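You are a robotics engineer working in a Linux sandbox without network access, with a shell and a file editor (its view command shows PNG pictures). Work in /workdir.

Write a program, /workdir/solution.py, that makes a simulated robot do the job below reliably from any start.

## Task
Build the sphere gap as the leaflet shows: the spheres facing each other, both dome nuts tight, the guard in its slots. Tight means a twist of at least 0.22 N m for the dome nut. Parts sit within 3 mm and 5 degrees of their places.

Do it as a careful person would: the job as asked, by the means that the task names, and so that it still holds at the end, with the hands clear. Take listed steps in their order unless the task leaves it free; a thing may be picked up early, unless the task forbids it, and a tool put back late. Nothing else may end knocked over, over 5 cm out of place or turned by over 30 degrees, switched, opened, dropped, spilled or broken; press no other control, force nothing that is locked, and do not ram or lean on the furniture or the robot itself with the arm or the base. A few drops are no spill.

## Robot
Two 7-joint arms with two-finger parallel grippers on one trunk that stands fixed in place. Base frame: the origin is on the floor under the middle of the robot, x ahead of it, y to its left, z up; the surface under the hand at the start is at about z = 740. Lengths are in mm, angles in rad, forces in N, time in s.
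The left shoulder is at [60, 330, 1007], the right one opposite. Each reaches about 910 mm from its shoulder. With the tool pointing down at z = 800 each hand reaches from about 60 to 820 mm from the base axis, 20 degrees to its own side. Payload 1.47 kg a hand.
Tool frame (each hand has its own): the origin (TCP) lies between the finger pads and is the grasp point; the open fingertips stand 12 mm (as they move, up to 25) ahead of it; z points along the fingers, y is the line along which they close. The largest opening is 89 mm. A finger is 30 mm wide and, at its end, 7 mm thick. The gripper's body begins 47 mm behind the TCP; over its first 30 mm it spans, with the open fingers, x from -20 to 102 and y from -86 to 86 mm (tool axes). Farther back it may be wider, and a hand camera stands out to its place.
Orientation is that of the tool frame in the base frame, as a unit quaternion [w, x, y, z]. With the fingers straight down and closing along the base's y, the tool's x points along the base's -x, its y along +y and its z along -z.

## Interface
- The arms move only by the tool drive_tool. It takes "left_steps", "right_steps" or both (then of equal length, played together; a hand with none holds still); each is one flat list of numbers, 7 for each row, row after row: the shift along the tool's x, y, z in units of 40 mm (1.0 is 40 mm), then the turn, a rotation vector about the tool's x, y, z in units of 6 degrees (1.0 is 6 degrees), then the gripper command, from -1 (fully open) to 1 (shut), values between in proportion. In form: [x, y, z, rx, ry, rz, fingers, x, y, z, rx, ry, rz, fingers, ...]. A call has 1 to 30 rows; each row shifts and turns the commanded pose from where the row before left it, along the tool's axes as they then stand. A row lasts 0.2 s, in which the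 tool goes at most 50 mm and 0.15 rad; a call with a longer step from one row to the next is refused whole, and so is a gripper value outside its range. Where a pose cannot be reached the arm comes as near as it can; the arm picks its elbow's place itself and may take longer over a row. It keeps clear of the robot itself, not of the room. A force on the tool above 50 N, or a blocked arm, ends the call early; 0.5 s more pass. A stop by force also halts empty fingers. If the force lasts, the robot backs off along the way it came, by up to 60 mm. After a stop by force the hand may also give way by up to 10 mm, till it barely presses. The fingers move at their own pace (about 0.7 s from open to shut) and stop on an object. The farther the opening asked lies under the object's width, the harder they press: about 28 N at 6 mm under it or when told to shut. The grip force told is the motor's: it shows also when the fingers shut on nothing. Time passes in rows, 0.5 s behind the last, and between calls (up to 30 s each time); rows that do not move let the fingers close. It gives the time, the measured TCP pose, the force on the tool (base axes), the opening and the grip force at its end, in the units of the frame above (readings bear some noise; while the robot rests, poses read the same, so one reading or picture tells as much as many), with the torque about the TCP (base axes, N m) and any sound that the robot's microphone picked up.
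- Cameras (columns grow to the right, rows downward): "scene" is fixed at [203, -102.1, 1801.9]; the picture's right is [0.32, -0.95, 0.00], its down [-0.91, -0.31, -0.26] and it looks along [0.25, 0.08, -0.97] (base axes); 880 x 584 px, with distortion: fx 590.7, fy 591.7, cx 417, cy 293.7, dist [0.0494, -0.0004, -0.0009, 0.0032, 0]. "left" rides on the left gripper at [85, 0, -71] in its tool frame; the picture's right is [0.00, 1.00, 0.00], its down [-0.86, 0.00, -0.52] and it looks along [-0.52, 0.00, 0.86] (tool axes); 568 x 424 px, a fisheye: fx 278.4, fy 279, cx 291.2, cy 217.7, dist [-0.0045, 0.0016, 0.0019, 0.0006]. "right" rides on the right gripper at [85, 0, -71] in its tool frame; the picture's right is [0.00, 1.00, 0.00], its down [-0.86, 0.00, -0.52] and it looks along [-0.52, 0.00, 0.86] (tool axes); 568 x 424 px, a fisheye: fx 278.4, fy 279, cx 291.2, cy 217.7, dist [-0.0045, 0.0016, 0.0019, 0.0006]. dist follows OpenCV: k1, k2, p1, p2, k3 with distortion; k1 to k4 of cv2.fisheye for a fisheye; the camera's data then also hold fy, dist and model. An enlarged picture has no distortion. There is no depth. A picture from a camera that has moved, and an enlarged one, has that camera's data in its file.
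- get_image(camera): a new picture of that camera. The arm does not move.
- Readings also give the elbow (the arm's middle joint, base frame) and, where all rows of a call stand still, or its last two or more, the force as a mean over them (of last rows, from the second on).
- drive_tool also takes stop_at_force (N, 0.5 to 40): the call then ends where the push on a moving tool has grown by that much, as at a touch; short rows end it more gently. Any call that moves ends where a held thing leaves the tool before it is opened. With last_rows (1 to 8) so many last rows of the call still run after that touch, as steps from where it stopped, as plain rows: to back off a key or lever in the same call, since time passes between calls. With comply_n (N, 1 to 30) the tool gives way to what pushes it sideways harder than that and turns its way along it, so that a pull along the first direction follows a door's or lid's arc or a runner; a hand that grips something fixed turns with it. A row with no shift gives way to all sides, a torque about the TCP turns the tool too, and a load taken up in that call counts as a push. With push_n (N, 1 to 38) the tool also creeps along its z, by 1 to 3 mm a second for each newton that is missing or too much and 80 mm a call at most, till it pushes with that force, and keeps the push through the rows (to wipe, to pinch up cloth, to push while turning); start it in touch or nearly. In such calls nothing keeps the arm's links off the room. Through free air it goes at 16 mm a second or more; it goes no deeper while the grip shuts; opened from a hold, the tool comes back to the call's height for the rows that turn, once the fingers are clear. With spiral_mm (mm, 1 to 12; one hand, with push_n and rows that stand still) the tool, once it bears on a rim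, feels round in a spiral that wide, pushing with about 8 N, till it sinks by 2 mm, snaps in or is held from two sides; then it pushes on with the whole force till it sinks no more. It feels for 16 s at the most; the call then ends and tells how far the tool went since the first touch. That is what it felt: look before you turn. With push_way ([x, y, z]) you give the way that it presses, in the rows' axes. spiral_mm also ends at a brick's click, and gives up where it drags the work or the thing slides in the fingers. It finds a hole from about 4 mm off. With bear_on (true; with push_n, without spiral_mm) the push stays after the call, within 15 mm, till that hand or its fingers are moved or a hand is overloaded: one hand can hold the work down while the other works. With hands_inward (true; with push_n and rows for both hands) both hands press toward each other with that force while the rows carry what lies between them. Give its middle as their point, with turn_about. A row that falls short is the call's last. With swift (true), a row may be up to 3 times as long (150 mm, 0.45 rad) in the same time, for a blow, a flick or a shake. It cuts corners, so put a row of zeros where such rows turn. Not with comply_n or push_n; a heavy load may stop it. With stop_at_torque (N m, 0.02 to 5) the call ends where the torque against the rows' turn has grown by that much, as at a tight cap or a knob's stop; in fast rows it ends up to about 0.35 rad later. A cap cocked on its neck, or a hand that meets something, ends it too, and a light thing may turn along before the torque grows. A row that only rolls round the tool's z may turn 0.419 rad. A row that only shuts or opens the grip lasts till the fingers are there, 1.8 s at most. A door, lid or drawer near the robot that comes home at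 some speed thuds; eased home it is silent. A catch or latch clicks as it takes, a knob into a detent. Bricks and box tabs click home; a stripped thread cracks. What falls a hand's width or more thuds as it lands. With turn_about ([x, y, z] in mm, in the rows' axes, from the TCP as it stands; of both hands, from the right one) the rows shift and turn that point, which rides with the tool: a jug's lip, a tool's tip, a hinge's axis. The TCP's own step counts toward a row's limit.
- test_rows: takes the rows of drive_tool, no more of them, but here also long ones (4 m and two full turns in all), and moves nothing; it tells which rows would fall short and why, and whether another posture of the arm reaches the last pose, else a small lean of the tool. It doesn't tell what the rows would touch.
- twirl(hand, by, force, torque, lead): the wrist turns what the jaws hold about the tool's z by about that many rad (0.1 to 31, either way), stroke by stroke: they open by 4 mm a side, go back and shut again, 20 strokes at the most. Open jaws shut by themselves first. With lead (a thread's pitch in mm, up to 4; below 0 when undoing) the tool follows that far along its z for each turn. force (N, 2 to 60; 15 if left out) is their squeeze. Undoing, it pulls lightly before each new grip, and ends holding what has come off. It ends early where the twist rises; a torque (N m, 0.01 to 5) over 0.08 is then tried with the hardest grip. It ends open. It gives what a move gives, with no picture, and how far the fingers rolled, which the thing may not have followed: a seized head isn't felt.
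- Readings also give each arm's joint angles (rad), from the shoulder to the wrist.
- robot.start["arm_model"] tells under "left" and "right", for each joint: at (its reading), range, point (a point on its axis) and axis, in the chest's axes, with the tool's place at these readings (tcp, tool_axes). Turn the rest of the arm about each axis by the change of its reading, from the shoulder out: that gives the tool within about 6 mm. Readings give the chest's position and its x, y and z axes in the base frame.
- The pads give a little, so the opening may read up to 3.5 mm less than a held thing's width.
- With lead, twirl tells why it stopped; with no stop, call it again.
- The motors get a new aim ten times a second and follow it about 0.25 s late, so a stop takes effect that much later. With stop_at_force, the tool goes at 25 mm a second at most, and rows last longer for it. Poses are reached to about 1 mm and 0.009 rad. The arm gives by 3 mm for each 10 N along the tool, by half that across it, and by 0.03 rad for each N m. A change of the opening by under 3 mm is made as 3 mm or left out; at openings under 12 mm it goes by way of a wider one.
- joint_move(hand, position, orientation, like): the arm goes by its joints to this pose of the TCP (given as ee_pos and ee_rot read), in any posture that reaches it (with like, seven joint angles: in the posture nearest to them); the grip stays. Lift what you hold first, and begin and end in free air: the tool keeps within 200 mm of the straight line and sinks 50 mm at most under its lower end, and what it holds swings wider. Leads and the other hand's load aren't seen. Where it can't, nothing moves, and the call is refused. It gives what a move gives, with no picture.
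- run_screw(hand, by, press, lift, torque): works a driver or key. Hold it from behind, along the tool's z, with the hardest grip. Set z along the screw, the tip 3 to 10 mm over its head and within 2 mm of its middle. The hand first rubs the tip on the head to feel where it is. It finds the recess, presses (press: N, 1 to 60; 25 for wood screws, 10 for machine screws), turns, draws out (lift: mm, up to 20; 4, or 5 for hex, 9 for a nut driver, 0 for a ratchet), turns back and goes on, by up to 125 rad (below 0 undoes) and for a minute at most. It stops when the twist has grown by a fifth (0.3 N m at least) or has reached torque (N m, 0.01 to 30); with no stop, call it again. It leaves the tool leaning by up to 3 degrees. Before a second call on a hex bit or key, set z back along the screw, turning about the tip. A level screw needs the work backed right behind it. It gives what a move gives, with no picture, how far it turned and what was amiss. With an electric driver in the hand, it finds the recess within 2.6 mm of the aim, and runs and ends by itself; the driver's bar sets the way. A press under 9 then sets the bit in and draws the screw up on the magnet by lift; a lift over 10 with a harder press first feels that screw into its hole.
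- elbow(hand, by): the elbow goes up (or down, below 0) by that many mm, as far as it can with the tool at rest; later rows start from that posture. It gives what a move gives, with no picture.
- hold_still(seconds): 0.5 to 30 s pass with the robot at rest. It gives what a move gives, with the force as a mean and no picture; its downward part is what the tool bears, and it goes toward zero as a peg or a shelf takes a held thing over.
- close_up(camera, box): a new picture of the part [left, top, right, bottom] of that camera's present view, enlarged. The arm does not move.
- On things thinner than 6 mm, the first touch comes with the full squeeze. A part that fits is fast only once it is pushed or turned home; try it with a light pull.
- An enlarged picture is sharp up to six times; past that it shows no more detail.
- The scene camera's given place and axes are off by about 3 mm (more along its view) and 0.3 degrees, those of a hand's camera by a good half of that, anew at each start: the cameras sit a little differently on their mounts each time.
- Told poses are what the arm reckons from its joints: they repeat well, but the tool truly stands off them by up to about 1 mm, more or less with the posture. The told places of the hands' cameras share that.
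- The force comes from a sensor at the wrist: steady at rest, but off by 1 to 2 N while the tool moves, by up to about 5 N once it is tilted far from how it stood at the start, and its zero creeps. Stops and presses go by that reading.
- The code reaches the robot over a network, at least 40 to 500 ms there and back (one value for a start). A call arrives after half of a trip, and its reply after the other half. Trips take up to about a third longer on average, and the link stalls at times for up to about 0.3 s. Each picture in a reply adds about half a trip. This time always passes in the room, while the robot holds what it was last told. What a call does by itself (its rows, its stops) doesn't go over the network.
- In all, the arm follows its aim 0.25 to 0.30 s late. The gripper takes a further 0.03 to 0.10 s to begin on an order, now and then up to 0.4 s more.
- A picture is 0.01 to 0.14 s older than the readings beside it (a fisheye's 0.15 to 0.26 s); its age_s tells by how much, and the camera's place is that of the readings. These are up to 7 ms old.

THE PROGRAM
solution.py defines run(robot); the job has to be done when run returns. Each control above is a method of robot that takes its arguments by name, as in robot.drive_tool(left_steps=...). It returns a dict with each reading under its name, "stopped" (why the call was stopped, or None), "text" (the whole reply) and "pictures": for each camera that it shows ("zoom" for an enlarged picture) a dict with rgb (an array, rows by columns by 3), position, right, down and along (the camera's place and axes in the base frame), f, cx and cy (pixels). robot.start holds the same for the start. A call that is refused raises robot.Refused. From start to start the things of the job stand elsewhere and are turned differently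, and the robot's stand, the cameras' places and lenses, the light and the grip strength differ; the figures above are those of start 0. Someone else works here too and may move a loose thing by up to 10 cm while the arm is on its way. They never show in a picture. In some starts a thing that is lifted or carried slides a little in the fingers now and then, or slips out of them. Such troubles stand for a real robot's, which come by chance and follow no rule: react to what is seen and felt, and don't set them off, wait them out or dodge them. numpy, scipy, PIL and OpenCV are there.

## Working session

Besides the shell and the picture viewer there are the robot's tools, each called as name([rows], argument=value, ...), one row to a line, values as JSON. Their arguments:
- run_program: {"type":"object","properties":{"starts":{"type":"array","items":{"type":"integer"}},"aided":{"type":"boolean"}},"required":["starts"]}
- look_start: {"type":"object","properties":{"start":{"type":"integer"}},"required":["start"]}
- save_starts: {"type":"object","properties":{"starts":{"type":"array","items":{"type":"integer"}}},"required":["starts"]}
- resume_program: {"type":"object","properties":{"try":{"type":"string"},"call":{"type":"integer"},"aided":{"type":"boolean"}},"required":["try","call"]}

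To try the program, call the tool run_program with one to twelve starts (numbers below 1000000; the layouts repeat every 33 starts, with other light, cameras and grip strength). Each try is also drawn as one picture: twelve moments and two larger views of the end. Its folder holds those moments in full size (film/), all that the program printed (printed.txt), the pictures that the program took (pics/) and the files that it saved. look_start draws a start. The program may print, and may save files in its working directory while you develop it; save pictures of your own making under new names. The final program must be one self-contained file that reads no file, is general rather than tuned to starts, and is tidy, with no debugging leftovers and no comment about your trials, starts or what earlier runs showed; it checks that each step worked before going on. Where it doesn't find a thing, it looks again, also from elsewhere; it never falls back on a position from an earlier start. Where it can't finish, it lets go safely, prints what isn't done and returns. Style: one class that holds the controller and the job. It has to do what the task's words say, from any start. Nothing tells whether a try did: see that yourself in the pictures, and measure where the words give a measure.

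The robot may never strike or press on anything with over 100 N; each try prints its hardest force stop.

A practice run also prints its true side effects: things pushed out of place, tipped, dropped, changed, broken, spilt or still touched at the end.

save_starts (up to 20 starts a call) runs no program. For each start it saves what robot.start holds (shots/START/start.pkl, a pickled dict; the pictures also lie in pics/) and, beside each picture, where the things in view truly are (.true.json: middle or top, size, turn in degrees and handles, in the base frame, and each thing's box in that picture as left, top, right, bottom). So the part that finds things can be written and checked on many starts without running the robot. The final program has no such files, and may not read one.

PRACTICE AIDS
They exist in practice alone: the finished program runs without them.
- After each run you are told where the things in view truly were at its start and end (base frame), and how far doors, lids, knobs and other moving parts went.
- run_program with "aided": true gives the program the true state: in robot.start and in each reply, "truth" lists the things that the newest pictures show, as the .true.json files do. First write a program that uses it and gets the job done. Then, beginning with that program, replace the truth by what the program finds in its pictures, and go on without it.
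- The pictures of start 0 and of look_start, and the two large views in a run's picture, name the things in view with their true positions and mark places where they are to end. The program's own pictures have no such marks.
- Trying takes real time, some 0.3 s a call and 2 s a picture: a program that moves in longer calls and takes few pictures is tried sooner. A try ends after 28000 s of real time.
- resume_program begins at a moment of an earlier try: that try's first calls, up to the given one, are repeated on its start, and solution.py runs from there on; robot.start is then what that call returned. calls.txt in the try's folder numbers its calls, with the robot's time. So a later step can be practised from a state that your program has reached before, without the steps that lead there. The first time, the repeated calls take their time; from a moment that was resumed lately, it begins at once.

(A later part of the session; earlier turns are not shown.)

```bash
cd /workdir/dev; cat e_plan.py
```

```text
# ---------------------------------------------------------------- where things belong

STEPS = {"post": 2, "electrode": 2, "nut": 2, "guard": 1}
POST_SEAT, ROD_HEIGHT, NUT_HEIGHT, NUT_TRAVEL, GUARD_SEAT = 16.0, 111.0, 120.0, 4.0, 14.0
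ENTRY = {"post": 18.0, "electrode": 18.0, "nut": 4.0, "guard": 9.0}


def thing(kind, frame, fixed=False, model=None):
    """Something on the bench. A fixed one is not to be moved: furniture or a part in its seat."""
    return Record(kind=kind, shape=model or SHAPES[kind], frame=frame, fixed=fixed, tight=False, views=[])


def middle_of(item):
    return carry(item.frame, item.shape.middle[None])[0]


def grounded(item):
    """Lifts a thing that was placed too low on to the table."""
    item.frame = raised(item.frame, max(TABLE - carry(item.frame, item.shape.cloud)[:, 2].min(), 0))


def tilt_of(axes):
    """The angle in degrees between the vertical and these directions."""
    return np.degrees(np.arccos(np.clip(axes[..., 2], -1, 1)))


def seats(kind, base, things):
    """Where parts of a kind belong, each place with the thing that bears it there."""
    if kind == "guard":
        return [Record(frame=raised(base.frame, GUARD_SEAT), bearer=base)]
    found = []
    for side in (1, -1):
        socket = base.frame @ pose((side * SOCKET_X, 0, POST_SEAT)) @ spin("z", 90 + side * 90)
        if kind == "post":
            found.append(Record(frame=socket, bearer=base))
        for post in things:
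            if kind != "post" and post.kind == "post" and post.fixed and sits(post, socket):
                top = post.frame @ spin("z", 180 * (post.frame[:3, 0] @ socket[:3, 0] < 0))
                rod = pose(UP * ROD_HEIGHT) @ spin("y", 90)
                found.append(Record(frame=top @ (rod if kind == "electrode" else pose(UP * NUT_HEIGHT)), bearer=post))
    return found


def sits(part, frame, slack=1.0):
    """Whether a part is at the given place, allowing for its symmetry and a nut's travel."""
    off = inverse(frame) @ part.frame
    if part.kind == "nut":
        off[2, 3] -= np.clip(off[2, 3], -NUT_TRAVEL, 0)
    turned = 0 if KINDS[part.kind].round else np.degrees(np.arcsin(min(abs(off[1, 0]), 1)))
    return length(off[:3, 3]) < 4 * slack and max(tilt_of(off[:3, 2]), turned) < 6 * slack


def open_seats(kind, base, things):
    return [seat for seat in seats(kind, base, things)
            if not any(part.kind == kind and part.fixed and sits(part, seat.frame, 2) for part in things)]


def things_in(views, base, before):
    """All things that the views show. Parts in their seats keep what was known of them before."""
    things = [base]
    claim(base, views)
    for kind in ("leaflet", "holder", "guard", "post", "electrode", "nut"):
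        model, known, count = SHAPES[kind], KINDS[kind], STEPS.get(kind, 1)
        places = carry(base.frame, grid(np.arange(-370, 341, known.step), np.arange(-290, 221, known.step), 0))
        homes = [seat.frame for seat in seats(kind, base, things)] if kind in STEPS else []
        frames = list(candidates(kind, places, views, 2 * count + 1)) + [
            climbed(known, model, frame, views, 0.3) for frame in homes + [old.frame for old in before if old.kind == kind]]
        for _ in range(count):
            scores = likeness(model, np.array(frames), views)
            if scores.max() < 0.27:
                break
            item = thing(kind, frames.pop(scores.argmax()), kind not in STEPS)
            item.frame, _ = fitted(model, item.frame, views, things, 5,
                                   known.spread + (0, 0, 0.3, 0.002, 0.002, 0.002), pose(middle_of(item)))
            grounded(item)
            item.fixed = item.fixed or any(sits(item, home) for home in homes)
            same = [old for old in before if old.kind == kind and old.fixed and item.fixed and sits(item, old.frame)]
            things.append(same[0] if same else item)
            claim(things[-1], views)
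    return things


def studied(part, wide_views, others):
    """The pose of a part that is not upright, tried in its enlarged views with all rolls."""
    slack, pivot = (5, 5, 5, 0.15, 0.15, 0.15), pose(middle_of(part))
    trials = [fitted(part.shape, part.frame @ pose(UP * along) @ spin("z", roll), part.views, others, 7, slack, pivot)
              for roll in range(0, 1 if KINDS[part.kind].round else 180, 20) for along in (-7, 0, 7)]
    frame = max(trials, key=lambda trial: trial[1])[0]
    return fitted(part.shape, frame, part.views + wide_views, others, 3, slack, pivot)[0]


def level_roll(frame):
    """The turn about a frame's z, in degrees, that brings its y level."""
    return np.degrees(np.arctan2(frame[2, 1], frame[2, 0]))


def alike(part, frame):
    """The poses in which a part looks as it does in the given one."""
    if KINDS[part.kind].round:
        rolls = level_roll(frame) - level_roll(part.frame) + np.arange(0, 360, 15)
    else:
        rolls = np.array([0, 180])
    return frame @ poses((0, 0, 0), np.outer(np.radians(rolls), UP))


def parking(part, base, things):
    """Free places on the table where a part can rest, as poses with their costs."""
    spots = carry(base.frame, grid(np.arange(-280, 281, 20), np.arange(-60, 161, 20), 0))
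    others = [item for item in things if item is not part]
    outlines = cKDTree(np.concatenate([carry(item.frame, item.shape.cloud)[:, :2] for item in others]))
    costs = (length(spots - middle_of(part)) + length(spots - base.frame[:3, 3])) / 250
    costs += (np.maximum(110 - outlines.query(spots[:, :2])[0], 0) / 30) ** 2
    costs[length(spots - base.frame[:3, 3]) < 130] = np.inf
    found = []
    for spot, cost in zip(spots[np.argsort(costs)[:30:3]], np.sort(costs)[:30:3]):
        for rank, (rest, _) in enumerate(KINDS[part.kind].rests[:2 if part.kind in ("nut", "guard") else 1]):
            rest = pose(-carry(rest, part.shape.middle[None])[0]) @ rest
            rest = raised(rest, -carry(rest, part.shape.skin)[:, 2].min())
            for yaw in range(0, 360, 20):
                frame = pose(spot) @ spin("z", yaw) @ rest
                points = carry(frame, part.shape.cloud[::5])
                on_table = (np.abs(carry(inverse(base.frame), points)[:, :2] - (0, 40)) < (310, 160)).all()
                if on_table and outlines.query(points[:, :2])[0].min() > 20:
                    found.append(Record(frame=frame, bearer=None, cost=cost + 8 * rank))
    return found


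# ---------------------------------------------------------------- room for the hand

MARGINS = {"base": 2.0, "holder": 2.5, "leaflet": 10.0, "next bench": 3.0, "hand": 10.0}
HOVER, TRAVEL_HEIGHT, MOST_TILT = 70.0, TABLE + 225, 62.0

# Along the part's axis, width, ways round it, pitches, depths on the pads, cost, good for seating.
ALL_ROUND = range(0, 360, 15)
GRIPS = {
    "post": [(98.5, 24.0, (0, 180), (0, 15, 30, 45), (7.5,), 0.0, True),
             (98.5, 52.0, (90, 270), (0, 15, 30), (9,), 1.5, True),
             (62.3, 37.6, ALL_ROUND, (45, 60, 90, 120), (9, 13), 1.0, False)],
    "electrode": [(-45.0, 23.6, ALL_ROUND, (-90, -75, -105, -60, -120), (9, 6), 0.0, True),
                  (2.0, 9.6, ALL_ROUND, (-90, -70, -110), (9,), 1.5, False)],
    "nut": [(9.5, 33.4, ALL_ROUND, (0, 15, 30), (7, 3.5), 0.0, True),
            (8.0, 33.4, ALL_ROUND, (50, 90, 130), (6,), 1.0, False)],
    "guard": [(137.0, 68.0, (0, 180), (0, 15, 30), (12,), 0.0, True),
              (158.0, 22.0, ALL_ROUND, (0, 25, 45, 90), (7,), 3.0, False)],
}


def grips_on(part, seating):
    """The ways to hold a part: the tool's pose in the part's frame, the width and a cost."""
    found = []
    for along, width, ways, pitches, depths, cost, good in GRIPS[part.kind]:
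        first = level_roll(part.frame) if ways is ALL_ROUND else 0
        for way, pitch, depth in product(ways, sorted({*pitches, *-np.array(pitches)}), depths):
            tool = (pose(UP * along) @ spin("z", first + way) @ spin("y", pitch) @ DOWNWARD
                    @ pose(UP * (depth - tip_lead(width))))
            tilt = tilt_of(-(part.frame @ tool)[:3, 2])
            if tilt < MOST_TILT and (good or not seating):
                found.append(Record(tool=tool, width=width, depth=depth, cost=cost + (tilt / 25) ** 2
                                    + 0.3 * (pitch not in pitches) + 0.7 * (depth != depths[0])))
    return sorted(found, key=lambda grip: grip.cost)


@lru_cache(maxsize=None)
def hand_solids(width, opening, swept=0.0):
    """The room that the hand takes between two openings, and as it backs off by swept mm."""
    solids = packed(hand_pieces(width) + (hand_pieces(opening)[:10] if opening != width else []))
    solids.middle[:, 2] -= swept / 2
    solids.half[:, 2] += swept / 2
    return solids


def scenery(things):
    """Things as points, with the margin that is to be kept from each thing and from the table."""
    clouds = [carry(item.frame, item.shape.cloud) for item in things]
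    margins = [MARGINS.get(item.kind, 2.0 if item.fixed else 4.0) for item in things]
    return Record(points=np.concatenate(clouds), margins=np.array(margins + [1.5]),
                  owners=np.repeat(np.arange(len(things)), [len(cloud) for cloud in clouds]),
                  loose=np.array([not item.fixed for item in things] + [False]))


def gaps(solids, frame, scene, far=40.0):
    """The gap between solids in a frame and each thing of a scene; the table comes last."""
    local = (scene.points - frame[:3, 3]) @ frame[:3, :3]
    low, high = (solids.middle - solids.half).min(0), (solids.middle + solids.half).max(0)
    near = ((local > low - far) & (local < high + far)).all(1)
    result = np.full(len(scene.margins), far)
    np.minimum.at(result, scene.owners[near], distance(solids, local[near]))
    drop = solids.half * np.abs(frame[2, :3])
    drop = length(drop * solids.round) + (drop * ~solids.round).sum(1)
    result[-1] = (carry(frame, solids.middle)[:, 2] - drop).min() - TABLE
    return result


def crowding(solids, frame, scene):
    """A cost for how near solids come to things; infinite within a margin."""
    room = gaps(solids, frame, scene) / scene.margins - 1
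    return np.inf if room.min() < 0 else 0.6 * np.minimum(scene.margins, 5) @ np.maximum(1 - room / 3, 0) ** 2


def picks(part, scene, seating):
    """The grips for which there is room round a part, the cheapest first."""
    found, itself = [], scenery([part])
    for grip in grips_on(part, seating):
        tool, options = part.frame @ grip.tool, []
        if len(found) > 12 and grip.cost > np.median([pick.cost for pick in found]) + 3:
            break
        if gaps(hand_solids(grip.width, grip.width), tool, itself, 2.0)[0] < -1.5:
            continue
        for spare, cost in ((20, 0.0), (11, 1.5)):
            opening = min(grip.width + spare, FULL_OPENING)
            if gaps(hand_solids(opening, opening, HOVER), tool, itself, 5.0)[0] > 3.5:
                options.append((cost + crowding(hand_solids(grip.width, opening, HOVER), tool, scene), opening))
        if options and min(options)[0] < np.inf:
            found.append(Record(**{**vars(grip), "cost": grip.cost + min(options)[0]}, opening=min(options)[1]))
    return sorted(found, key=lambda pick: pick.cost)


# ---------------------------------------------------------------- ways for the arm

def backed(tool, by):
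    return tool @ pose(-UP * by)


def leg(arm, joints, start, end):
    """The straight way between two tool poses that the arm can go, or None."""
    swing = wrapped(lean_and_yaw(end)[1] - lean_and_yaw(start)[1])
    for laps in (0, -int(np.sign(swing))):
        extent = length(end[:3, 3] - start[:3, 3]) + 120 * abs(swing + 2 * np.pi * laps)
        path = between(start, end, np.linspace(0, 1, 3 + int(extent / 16)), laps)
        reached, room = follow(arm, joints, path[::-3][::-1])
        if room > 0.12:
            return Record(path=path, laps=laps, joints=reached, end=end)
    return None


def forearm_is_clear(arm, joints, scene):
    points = carry(arm.chest, arm_state(arm, joints)[1])
    line = np.r_[np.linspace(points[3], points[5], 6), points[6:]]
    return line[:, 2].min() > TABLE + 70 and length(scene.points[::3, None] - line).min() > 70


def stays_clear(bodies, path, scene, spare=None):
    """Whether bodies that ride with the tool keep clear along a path: by spare mm more than the
    margins or, without that, no less than they do at the path's lower end."""
    for solids, offset in bodies:
        if spare is None:
            lowest = path[0] if path[0, 2, 3] < path[-1, 2, 3] else path[-1]
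            least = np.minimum(gaps(solids, lowest @ offset, scene) - 1.5, scene.margins)
        else:
            least = scene.margins + spare
        if any((gaps(solids, tool @ offset, scene) < least).any() for tool in path):
            return False
    return True


def route(arm, joints, start, end, bodies, scene, lifts=(0, 0), height=0.0):
    """A way up, across and down again as three legs, as near to the given height as may be."""
    floors, too_high = (start[2, 3] + lifts[0], end[2, 3] + lifts[1]), [np.inf]
    tops = np.arange(min(floors), max(*floors, TABLE + 370), 18.0)
    for top in tops[np.argsort(np.abs(tops - height - 9))]:
        corners = [raised(tool, max(top, floor) - tool[2, 3]) for tool, floor in zip((start, end), floors)]
        if top > min(too_high) or len(too_high) > 3 or not stays_clear(bodies, corners, scene, 10):
            continue
        legs = [Record(joints=joints, end=start)]
        for corner in corners + [end]:
            legs.append(legs[-1] and leg(arm, legs[-1].joints, legs[-1].end, corner))
        if not legs[-1]:
            too_high.append(top)
        elif stays_clear(bodies, legs[2].path, scene, 10):
            upright = [between(one.path[0], one.end, np.linspace(0, 1, 2 * len(one.path))) for one in legs[1::2]]
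            return legs[1:] if all(stays_clear(bodies, path, scene) for path in upright) else None
    return None


def within_reach(arm, tools):
    """A quick test: not too far out, and the camera not turned right at the shoulder."""
    ways = carry(tools, np.array([(0, 0, -247.0)]))[..., 0, :] - carry(arm.chest, arm.points[:1])[0]
    return (length(ways) < 715) & ((unit(ways * (1, 1, 0)) * tools[..., :3, 0]).sum(-1) > -0.96)


def set_downs(arm, part, grip, places, scene, count):
    """The best ways to set a part, held by a grip, at one of the places."""
    frames = np.concatenate([alike(part, place.frame) for place in places])
    owners = np.repeat(np.arange(len(places)), len(frames) // len(places))
    tools, start = frames @ grip.tool, part.frame @ grip.tool
    tilts = tilt_of(-tools[:, :3, 2])
    costs = (np.array([getattr(place, "cost", 0.0) for place in places])[owners] + (tilts / 25) ** 2
             + 0.2 * (1 - tools[:, :3, 0] @ start[:3, 0]) + length(tools[:, :3, 3] - start[:3, 3]) / 400)
    costs[(tilts > MOST_TILT) | ~within_reach(arm, tools)] = np.inf
    solids, found = hand_solids(grip.width, min(grip.width + 12, FULL_OPENING), HOVER), []
    for index in np.argsort(costs)[:count]:
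        if costs[index] < np.inf:
            cost = costs[index] + crowding(solids, tools[index], scene)
            if cost < np.inf and (gaps(part.shape.solids, frames[index], scene) > 4)[scene.loose].all():
                found.append(Record(place=places[owners[index]], frame=frames[index], cost=cost))
    return sorted(found, key=lambda option: option.cost)


def carrying(arm, joints, part, grip, option, scene):
    """The legs on which a held part goes to its place, if the hand can also leave it there."""
    start, end = part.frame @ grip.tool, option.frame @ grip.tool
    bodies = [(hand_solids(grip.width, grip.width), np.eye(4)), (part.shape.solids, inverse(grip.tool))]
    legs = route(arm, joints, start, end, bodies, scene, (25, ENTRY[part.kind] + 22))
    if legs and forearm_is_clear(arm, legs[-1].joints, scene) and leg(arm, legs[-1].joints, end, backed(end, HOVER)):
        return legs
    return None


def fetching(arm, joints, tool, part, grip, scene, everything):
    """The legs on which the empty hand gets to hover before a part, and its joints at the part."""
    goal = part.frame @ grip.tool
    bodies = [(hand_solids(grip.opening, FULL_OPENING), np.eye(4))]
    legs = route(arm, joints, tool, backed(goal, HOVER), bodies, everything, height=TRAVEL_HEIGHT)
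    last = legs and leg(arm, legs[-1].joints, backed(goal, HOVER), goal)
    return (legs, last.joints) if last and forearm_is_clear(arm, last.joints, scene) else (None, None)


def resting_pose(hand, base, arm, ahead=-150, aside=340, yaw=294):
    """A pose high over the bench, from the base's middle; the right hand mirrors the left."""
    shoulder, side = carry(arm.chest, arm.points[:1])[0, :2], HANDS[hand]
    way = base[:2] + (ahead, side * aside) - shoulder
    place = shoulder + unit(way) * np.clip(length(way), 260, 590)
    return pose((*place, TABLE + 335)) @ spin("z", side * yaw) @ DOWNWARD
```

```bash
cd /workdir/dev; cat f_job.py
```

```text
# ---------------------------------------------------------------- the robot and its job

SURVEY = ((-110, 170, 15), (-60, 190, 100), (50, 160, 185), (-20, 260, 275))
FIRM_TWIST, LEAST_TWIST, PITCH = 0.33, 0.26, 1.5


class SphereGapBuilder:
    """Drives the robot through the job. A step that goes wrong raises RuntimeError, upon which
    the hands are freed, the bench is looked at anew and the work goes on from what is found."""

    def __init__(self, robot):
        self.robot, self.state = robot, dict(robot.start)
        chest = pose(self.state["chest position"])
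        chest[:3, :3] = np.transpose(self.state["chest axes"])
        self.arms = {}
        for hand in HANDS:
            model = self.state["arm_model"][hand]
            tool = pose(model["tcp"])
            tool[:3, :3] = np.transpose(model["tool_axes"])
            self.arms[hand] = Record(points=np.array(model["point"]), axes=unit(np.array(model["axis"])), chest=chest,
                                     zero=np.array(model["at"]), range=np.array(model["range"]), tool=tool)
        self.opening = dict.fromkeys(HANDS, FULL_OPENING)
        self.mounts, self.lenses = {}, {}
        self.base, self.things, self.views, self.load = None, [], [], None

    # ------------------------------------------------------------ controller

    def call(self, name, **arguments):
        try:
            reply = getattr(self.robot, name)(**arguments)
        except self.robot.Refused as refusal:
            raise RuntimeError(f"{name} was refused: {refusal}") from refusal
        self.state.update(reply)
        return reply

    def tool(self, hand):
        w, x, y, z = self.state[hand + "_ee_rot"]
        return pose(self.state[hand + "_ee_pos"], Rotation.from_quat([x, y, z, w]).as_rotvec())

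    def joints(self, hand):
        return np.array(self.state[hand + "_joint angles"])

    def width(self, hand):
        return float(self.state[hand + "_gripper_width"])

    def drive(self, rows, **options):
        """Plays rows of shifts (mm) and turns (degrees) for each hand. Gives why they were stopped."""
        rows = {hand + "_steps": np.c_[np.array(steps) / (40, 40, 40, 6, 6, 6),
                                       np.full(len(steps), 1 - 2 * self.opening[hand] / FULL_OPENING)]
                for hand, steps in rows.items()}
        for first in range(0, max(map(len, rows.values())), 30):
            chunk = {name: steps[first:first + 30].ravel().tolist() for name, steps in rows.items()}
            stopped = self.call("drive_tool", **chunk, **options)["stopped"]
            if stopped:
                return stopped
        return None

    def glide(self, goals, step=45.0, turn=8.0, **options):
        """Moves hands straight to their goals, by at most step mm and turn degrees a row."""
        def rows(hand, count):
            path = between(self.tool(hand), goals[hand], np.linspace(0, 1, count + 1), laps[hand])
            steps = inverse(path[:-1]) @ path[1:]
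            return np.c_[steps[:, :3, 3], Rotation.from_matrix(steps[:, :3, :3]).as_rotvec(degrees=True)]

        laps = {hand: getattr(leg(self.arms[hand], self.joints(hand), self.tool(hand), goal), "laps", 0)
                for hand, goal in goals.items()}
        needed = max((length(rows(hand, 40).reshape(-1, 2, 3)) / (step, turn)).max() for hand in goals)
        return self.drive({hand: rows(hand, 1 + int(40 * needed)) for hand in goals}, **options)

    def move(self, hand, goal, step=45.0, turn=8.0, exact=False, **options):
        """A move through free air; nothing may stop it."""
        for _ in range(3 if exact else 1):
            miss = inverse(self.tool(hand)) @ goal
            if length(miss[:3, 3]) < 0.2 and length(turn_of(miss)) < 0.003:
                return
            stopped = self.glide({hand: goal}, step, turn, **options)
            if stopped:
                raise RuntimeError(f"the {hand} hand was stopped: {stopped}")
        if length(self.tool(hand)[:3, 3] - goal[:3, 3]) > 8:
            raise RuntimeError(f"the {hand} hand fell short of its goal")

    def set_fingers(self, hand, opening):
        self.opening[hand] = min(opening, FULL_OPENING)
        self.drive({hand: np.zeros((2, 6))})

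    def look(self, hand, point=None, radius=0.0):
        """A view from a hand's camera: the whole one, or enlarged round a point if that is in it."""
        if point is None:
            picture = self.call("get_image", camera=hand)["pictures"][hand]
        else:
            lens = self.lenses[hand]
            lens.camera = self.tool(hand) @ lens.offset
            middle = pixels(lens, point[None])[0]
            half = max(40.0, lens.focus[0] * np.arctan(radius / length(point - lens.camera[:3, 3])))
            box = np.clip([middle - half, middle + half], 0, lens.size).astype(int)
            if np.ptp(box, axis=0).min() < half:
                return None
            picture = self.call("close_up", camera=hand, box=box.ravel().tolist())["pictures"]["zoom"]
        view = make_view(picture, self.tool(hand), self.width(hand))
        view.camera, view.side = view.told @ self.mounts.get(hand, np.eye(4)), hand
        if point is None:
            self.lenses[hand] = Record(focus=view.focus, centre=view.centre, lens=view.lens,
                                       size=view.valid.shape[::-1], offset=inverse(view.tool) @ view.told)
        return view

    # ------------------------------------------------------------ knowing the bench

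    def hand_body(self, hand):
        """A hand as a thing that hides others and has to be kept clear of."""
        return thing("hand", self.tool(hand), True, Record(opaque=packed(hand_pieces(self.width(hand))), cloud=HAND.cloud))

    def others(self, *left_out):
        return [item for item in self.things if not any(item is one for one in left_out)]

    def scene(self, hand, *left_out):
        return scenery(self.others(*left_out) + [thing("next bench", self.base.frame, True)]
                       + [self.hand_body(other) for other in HANDS if other != hand])

    def tour(self, middle, stations, zoom=False):
        """Takes both hands through poses round a middle. Gives the whole and the enlarged views."""
        wide, close = [], []
        for number, station in enumerate(stations):
            stopped = self.glide({hand: resting_pose(hand, middle, self.arms[hand], *station) for hand in HANDS})
            if stopped:
                raise RuntimeError(f"the hands were stopped: {stopped}")
            wide += [self.look(hand) for hand in HANDS]
            if zoom and number % 2 == 0:
                close += [self.look(hand, middle + 20 * UP, 135) for hand in HANDS]
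        return wide, [view for view in close if view]

    def find_base(self):
        """Finds the base, and from it how the cameras sit. Gives the views of the tour round it."""
        places, middle = grid(np.arange(300, 760, 16), np.arange(-320, 321, 16)), np.array([510.0, 0.0, TABLE])
        views, _ = self.tour(middle, ((-110, 200, 20),))
        for stations in (((-30, 170, 60),), SURVEY[1:]):
            views += self.tour(middle, stations)[0]
            frames = candidates("base", places, painted(views, middle), 3)
            if likeness(SHAPES["base"], frames[:1], views)[0] > 0.4:
                break
        middle = frames[0, :3, 3]
        views, close = self.tour(middle, SURVEY, zoom=True)
        frames = candidates("base", places, painted(views, middle), 3)
        if likeness(SHAPES["base"], frames[:1], views)[0] < 0.35:
            raise RuntimeError("the base is not to be found")
        frame = fitted(SHAPES["base"], frames[0], views, (), 6, (8, 8, 0.1, 1e-3, 1e-3, 0.1))[0]
        frame = frame @ spin("z", 180 * (frame[1, 0] < 0))
        found = []
        for hand in HANDS:
            mine = [[view for view in group if view.side == hand] for group in (views, close)]
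            self.mounts[hand], seen = camera_mount(frame, *mine)
            found.append(inverse(frame) @ seen)
            for view in mine[0]:
                view.camera = view.told @ self.mounts[hand]
        shift, turn = np.mean([(off[:3, 3], turn_of(off)) for off in found], 0)
        frame = frame @ pose(shift, turn)
        self.base = thing("base", pose((*frame[:2, 3], TABLE), turn_of(frame) * UP), True)
        return views

    def survey(self):
        """Looks at the whole bench from all round and finds each thing on it."""
        views = self.tour(self.base.frame[:3, 3], SURVEY)[0] if self.base else self.find_base()
        self.glide({hand: resting_pose(hand, self.base.frame[:3, 3], self.arms[hand]) for hand in HANDS})
        self.things = things_in(painted(views, self.base.frame[:3, 3]), self.base, self.things)
        for view in views:
            view.paints = view.steps = None
        self.views = views
        for part in self.things:
            if not part.fixed and part.kind != "electrode" and tilt_of(part.frame[:3, 2]) > 8:
                part.views = self.close_ups(part, HANDS)
                part.frame = studied(part, views, self.others(part))

    def close_ups(self, part, hands):
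        views = [self.look(hand, middle_of(part), length(part.shape.half) + 14) for hand in hands]
        return [view for view in views if view]

    def views_against(self, bearer, part, hand):
        """Both hands' views of a part, each set right by the bearer that it shows too."""
        views = []
        point = (middle_of(part) + part.frame[:3, 3]) / 2
        for eye in HANDS:
            view = self.look(eye, point, max(55.0, length(part.shape.half) + 10))
            if view:
                view.screens = [self.hand_body(hand)] if eye != hand else []
                seen, met = fitted(bearer.shape, bearer.frame, [view], self.others(bearer), 4,
                                   (2, 2, 0.2, 1e-3, 1e-3, 1e-3), pose(point))
                if met > 0.3:
                    shift = bearer.frame @ inverse(seen)
                    view.camera, view.tool = shift @ view.camera, shift @ view.tool
                    views.append(view)
        return views

    # ------------------------------------------------------------ choosing the next move

    def plan(self, part, places, seating, *ignored):
        """The best way for either hand to take a part to one of the places, or None."""
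        options = []
        for hand, arm in self.arms.items():
            mine = [place for place in places if self.on_side(hand, place.frame[:3, 3])]
            if not mine or not self.on_side(hand, middle_of(part)):
                continue
            scene, best = self.scene(hand, part, *ignored), np.inf
            across = max(-HANDS[hand] * (middle_of(part) - self.base.frame[:3, 3])[1], 0) / 100
            for grip in [grip for grip in picks(part, scene, seating) if within_reach(arm, part.frame @ grip.tool)][:40]:
                for option in set_downs(arm, part, grip, mine, scene, 8 if grip.cost < best else 3)[:4]:
                    best = min(best, grip.cost + option.cost)
                    options.append(Record(hand=hand, part=part, grip=grip, option=option, scene=scene, seating=seating,
                                          cost=grip.cost + option.cost + across))
        fetched = {}
        for plan in sorted(options, key=lambda plan: plan.cost)[:120]:
            arm, key = self.arms[plan.hand], id(plan.grip)
            if key not in fetched:
                fetched[key] = fetching(arm, self.joints(plan.hand), self.tool(plan.hand), part, plan.grip,
                                        plan.scene, self.scene(plan.hand, *ignored))
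            plan.legs, joints = fetched[key]
            if plan.legs and carrying(arm, joints, part, plan.grip, plan.option, plan.scene):
                return plan
        return None

    def on_side(self, hand, point):
        return HANDS[hand] * (point - self.base.frame[:3, 3])[1] > -125

    def plan_aside(self, part):
        return self.plan(part, parking(part, self.base, self.things), False)

    def gets_stranded(self, part):
        """Whether the parts that go in before it would leave no good grip on a part."""
        built = [item for item in self.things if item.fixed and item.kind == "post"]
        for kind in ("post", "electrode"):
            built += [thing(kind, seat.frame, True) for seat in open_seats(kind, self.base, built)]
        scene = scenery(built)
        if any(gaps(part.shape.solids, raised(part.frame, lift), scene)[:-1].min() < 5 for lift in range(0, 150, 8)):
            return True
        scene = scenery(built + [item for item in self.things if item.kind not in STEPS])
        return min([grip.cost for grip in picks(part, scene, True)], default=np.inf) > 7

    def next_plan(self, kind):
        """What to move next in order to get a part of this kind into its seat."""
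        places = open_seats(kind, self.base, self.things)
        if not places:
            return None

        def nearness(item, points):
            return length(carry(item.frame, item.shape.cloud)[:, None, :2] - np.array(points)[:, :2]).min()

        targets = [place.frame[:3, 3] for place in places]
        loose = sorted((item for item in self.things if not item.fixed), key=lambda item: nearness(item, targets))
        wanted = [item for item in loose if item.kind == kind]
        for item in loose:
            if kind == "post" != item.kind and nearness(item, targets) < 100 and self.gets_stranded(item):
                plan = self.plan_aside(item)
                if plan:
                    return plan
        for part in wanted:
            plan = self.plan(part, places, True)
            if plan:
                return plan
        for part in wanted:
            plan = kind != "electrode" and tilt_of(part.frame[:3, 2]) > 20 and self.plan_aside(part)
            if plan:
                return plan
        for part in wanted:
            for item in sorted(loose, key=lambda item: nearness(item, targets + [middle_of(part)]))[:4]:
                plan = (item is part or self.plan(part, places, True, item)) and self.plan_aside(item)
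                if plan:
                    return plan
        return None

    # ------------------------------------------------------------ handling

    def confirm(self, hand, part, reach):
        """Looks at a part from close by. Gives how far it was from where it was thought to be."""
        fresh, before = self.close_ups(part, [hand]), part.frame
        part.views = part.views[-2:] + fresh
        others, pivot = self.others(part), pose(middle_of(part))
        part.frame, _ = fitted(part.shape, before, part.views + self.views * (len(part.views) < 2), others,
                               reach, (3, 3, 2, 0.04, 0.04, 0.1), pivot)
        if fitted(part.shape, part.frame, fresh, others, 2, (1, 1, 1, 0.01, 0.01, 0.01), pivot)[1] < 0.3:
            raise RuntimeError(f"the {part.kind} is not where it was")
        return length(carry(part.frame, part.shape.cloud) - carry(before, part.shape.cloud)).max()

    def pick(self, plan):
        """Takes hold of the plan's part. Gives False if a close look calls for a new plan."""
        hand, part, grip = plan.hand, plan.part, plan.grip
        self.opening[hand] = grip.opening
        for way in plan.legs:
            self.move(hand, way.end)
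        if self.confirm(hand, part, 6) > 6:
            return False
        goal = part.frame @ grip.tool
        self.move(hand, backed(goal, 35), 20)
        self.move(hand, goal, 5, stop_at_force=6)
        self.confirm(hand, part, 4)
        self.move(hand, part.frame @ grip.tool, 5, exact=True)
        self.set_fingers(hand, 0)
        if not -4 < self.width(hand) - grip.width < 2.5:
            self.set_fingers(hand, grip.opening)
            raise RuntimeError(f"the fingers did not close on the {part.kind}")
        part.views = []
        self.load = Record(hand=hand, part=part, grip=Record(**{**vars(grip), "tool": inverse(part.frame) @ self.tool(hand)}))
        return True

    def carry_to(self, option):
        """Lifts the load and takes it over its place."""
        hand, part, grip = self.load.hand, self.load.part, self.load.grip
        part.frame = self.tool(hand) @ inverse(grip.tool)
        legs = carrying(self.arms[hand], self.joints(hand), part, grip, option, self.scene(hand, part))
        if not legs:
            raise RuntimeError(f"there is no way for the {part.kind}")
        self.move(hand, legs[0].end, 15)
        self.move(hand, legs[1].end, 25, 6)

    def sight_load(self, bearer):
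        """Measures how the load sits in the fingers, against the bearer if there is one."""
        hand, part, grip = self.load.hand, self.load.part, self.load.grip
        part.frame, tool = self.tool(hand) @ inverse(grip.tool), self.tool(hand)
        if abs(self.width(hand) - grip.width) > 5:
            raise RuntimeError(f"the {part.kind} has left the fingers")
        views = self.views_against(bearer, part, hand) if bearer else self.close_ups(part, HANDS)
        pivot = tool @ pose(UP * (tip_lead(grip.width) - grip.depth))
        frame, met = fitted(part.shape, part.frame, views, self.others(part), 7, (5, 2, 5, 0.015, 0.15, 0.03), pivot)
        if met < 0.3:
            raise RuntimeError(f"the {part.kind} is not to be made out in the fingers")
        change = length(carry(frame, part.shape.cloud) - carry(part.frame, part.shape.cloud)).max()
        part.frame, grip.tool = frame, inverse(frame) @ tool
        return change

    def lower(self, frame, height, force):
        """Lowers the load from a height over a pose till it bears. Gives how far above it is then."""
        hand, part, grip = self.load.hand, self.load.part, self.load.grip
        goal = frame @ grip.tool
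        self.move(hand, raised(goal, height), 12, 4, exact=True)
        self.glide({hand: raised(goal, -5)}, 1.5, stop_at_force=force)
        part.frame = self.tool(hand) @ inverse(grip.tool)
        return self.tool(hand)[2, 3] - goal[2, 3]

    def insert(self, option):
        """Puts the load into its seat, feeling round if it catches on the rim."""
        hand, part, grip = self.load.hand, self.load.part, self.load.grip
        entry, bearer = ENTRY[part.kind], option.place.bearer
        self.sight_load(bearer)
        over = option.frame @ grip.tool
        self.move(hand, raised(over, max(self.tool(hand)[2, 3] - over[2, 3], entry + 10)), 12, 4)
        shifts = [(0, 0)] * 2 + [(size * np.cos(way), size * np.sin(way)) for size, count in ((1.0, 4), (2.0, 8))
                                 for way in np.arange(count) * 2 * np.pi / count]
        for number, shift in enumerate(shifts):
            self.move(hand, raised(option.frame @ grip.tool, entry + 6), 12, 4, exact=True)
            if number in (0, 1, 6):
                self.sight_load(bearer)
            if self.lower(pose((*shift, 0)) @ option.frame, entry + 4, 5 if part.kind == "electrode" else 7) < 2.2:
                return
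            self.move(hand, raised(self.tool(hand), entry + 6 - (part.frame[2, 3] - option.frame[2, 3])), 8)
        raise RuntimeError(f"the {part.kind} does not go into its seat")

    def put_down(self, option):
        self.sight_load(None)
        if self.lower(option.frame, 10, 3) > 6:
            raise RuntimeError(f"the {self.load.part.kind} does not get down to the table")

    def let_go(self):
        hand, self.load = self.load.hand, None
        self.set_fingers(hand, self.width(hand) + 12)
        self.move(hand, backed(self.tool(hand), HOVER), 15)

    def withdraw(self, hand):
        """Takes an empty hand to its place of rest."""
        tool, rest = self.tool(hand), resting_pose(hand, self.base.frame[:3, 3], self.arms[hand])
        legs = route(self.arms[hand], self.joints(hand), tool, rest, [(hand_solids(self.opening[hand], FULL_OPENING), np.eye(4))],
                     self.scene(hand), height=TRAVEL_HEIGHT)
        self.glide({hand: legs[0].end if legs else raised(tool, max(TRAVEL_HEIGHT - tool[2, 3], 0))})
        self.opening[hand] = FULL_OPENING
        self.move(hand, rest)

    def check_seated(self, hand, part, place):
        views = self.views_against(place.bearer, part, hand)
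        frame, met = fitted(part.shape, part.frame, views, self.others(part), 4, (2, 2, 2, 0.03, 0.03, 0.05))
        part.frame = frame
        part.fixed = met > 0.3 and sits(part, place.frame)
        if not part.fixed:
            raise RuntimeError(f"the {part.kind} is not in its seat")

    def carry_out(self, plan):
        hand, part = plan.hand, plan.part
        if not self.pick(plan):
            return self.withdraw(hand)
        self.carry_to(plan.option)
        if plan.seating:
            self.insert(plan.option)
            self.let_go()
            self.check_seated(hand, part, plan.option.place)
        else:
            self.put_down(plan.option)
            self.let_go()
            part.views = self.close_ups(part, HANDS)
            self.confirm(hand, part, 8)
        return self.withdraw(hand)

    # ------------------------------------------------------------ tightening

    def twist(self, hand):
        """The torque with which the hand tightens."""
        return float(self.state[hand + "_wrist_torque"][2])

    def roll(self, hand, degrees, step, lead=0.0, **options):
        count = int(np.ceil(abs(degrees) / step))
        return self.drive({hand: [(0, 0, lead * degrees / count / 360, 0, 0, degrees / count)] * count}, **options)

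    def tighten(self, nut):
        """Runs a nut down its stud, stroke by stroke, and pulls it tight."""
        hand = "left" if (nut.frame[:3, 3] - self.base.frame[:3, 3])[1] > 0 else "right"
        arm, width = self.arms[hand], GRIPS["nut"][0][1]
        way = nut.frame[:3, 3] - carry(arm.chest, arm.points[:1])[0]
        seat = TABLE + POST_SEAT + NUT_HEIGHT - NUT_TRAVEL

        def station(turned, height):
            place = (*nut.frame[:2, 3], seat + 9 + tip_lead(width) + height)
            return pose(place) @ spin("z", np.degrees(np.arctan2(way[1], way[0])) + 315 - turned) @ DOWNWARD

        self.opening[hand], views = width + 11, []
        legs = route(arm, self.joints(hand), self.tool(hand), station(110, 40),
                     [(hand_solids(width, FULL_OPENING), np.eye(4))], self.scene(hand), height=TRAVEL_HEIGHT)
        if not legs:
            raise RuntimeError("there is no way to the nut")
        for goal in [way.end for way in legs] + [station(0, 30)]:
            self.move(hand, goal)
            if goal[2, 3] < seat + 80:
                views += self.close_ups(nut, [hand])
        kept = nut.frame
        nut.frame, met = fitted(nut.shape, kept, views, self.others(nut), 4, (2, 2, 2, 0.01, 0.01, 0.01))
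        if met < 0.3:
            raise RuntimeError("the nut is not on its stud")
        for _ in range(8):
            self.move(hand, station(0, 0), 5, exact=True, stop_at_force=8)
            free = self.twist(hand)
            self.set_fingers(hand, 0)
            if abs(self.width(hand) - width) > 4:
                self.set_fingers(hand, width + 11)
                raise RuntimeError("the fingers did not close on the nut")
            if self.roll(hand, 255, 12, PITCH, stop_at_torque=0.1):
                nut.tight = self.pull_tight(hand, free)
            self.set_fingers(hand, width + 11)
            if nut.tight:
                break
            turned = np.degrees(lean_and_yaw(station(0, 0))[1] - lean_and_yaw(self.tool(hand))[1]) % 360
            self.roll(hand, -turned * (turned < 330), 22)
        nut.frame = kept
        self.move(hand, backed(self.tool(hand), HOVER), 15)
        self.withdraw(hand)
        if not nut.tight:
            raise RuntimeError("the nut does not come tight")

    def pull_tight(self, hand, free):
        """Turns on by small steps till the twist is firm, then eases the post back in its socket."""
        most = 0.0
        for _ in range(12):
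            most = max(most, self.twist(hand) - free)
            if most > FIRM_TWIST:
                break
            self.roll(hand, 1.2, 1.2, PITCH)
        for _ in range(12):
            if self.twist(hand) - free < 0.03:
                break
            self.roll(hand, -1, 1)
        self.roll(hand, -1.5, 1.5)
        return most > LEAST_TWIST

    # ------------------------------------------------------------ the job

    def still_to_do(self):
        """The first step that is not done, or None."""
        for kind, count in STEPS.items():
            seated = [part for part in self.things if part.kind == kind and part.fixed]
            if kind == "nut" and not all(nut.tight for nut in seated):
                return "tighten"
            if len(seated) < count:
                return kind
        return None

    def work(self):
        """Does the steps that are left, in their order."""
        for _ in range(24):
            step = self.still_to_do()
            if step is None:
                return
            if step == "tighten":
                self.tighten(next(part for part in self.things if part.kind == "nut" and part.fixed and not part.tight))
                continue
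            plan = self.next_plan(step)
            if plan is None:
                raise RuntimeError(f"no {step} can be brought to its seat")
            self.carry_out(plan)

    def free_hands(self):
        """After a mishap: sets down what is still held and takes both hands out of the way."""
        if self.load and abs(self.width(self.load.hand) - self.load.grip.width) < 5:
            hand, part, grip = self.load.hand, self.load.part, self.load.grip
            part.frame = self.tool(hand) @ inverse(grip.tool)
            scene = self.scene(hand, part)
            options = set_downs(self.arms[hand], part, grip, parking(part, self.base, self.things), scene, 60)
            for option in options:
                if carrying(self.arms[hand], self.joints(hand), part, grip, option, scene):
                    self.carry_to(option)
                    self.lower(option.frame, 20, 3)
                    break
            else:
                self.glide({hand: raised(self.tool(hand), TABLE - self.tool(hand)[2, 3])}, 4, stop_at_force=3)
        if self.load:
            self.let_go()
        for hand in HANDS:
            if self.base:
                self.withdraw(hand)

    def build(self):
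        for _ in range(10):
            try:
                self.free_hands()
                self.survey()
                if self.still_to_do() is None:
                    print("The sphere gap is built.")
                    return
                self.work()
            except RuntimeError as trouble:
                print(f"Looking again, since {trouble}.")
        print(f"Not finished: the step '{self.still_to_do()}' and those after it are not done.")


def run(robot):
    SphereGapBuilder(robot).build()
```

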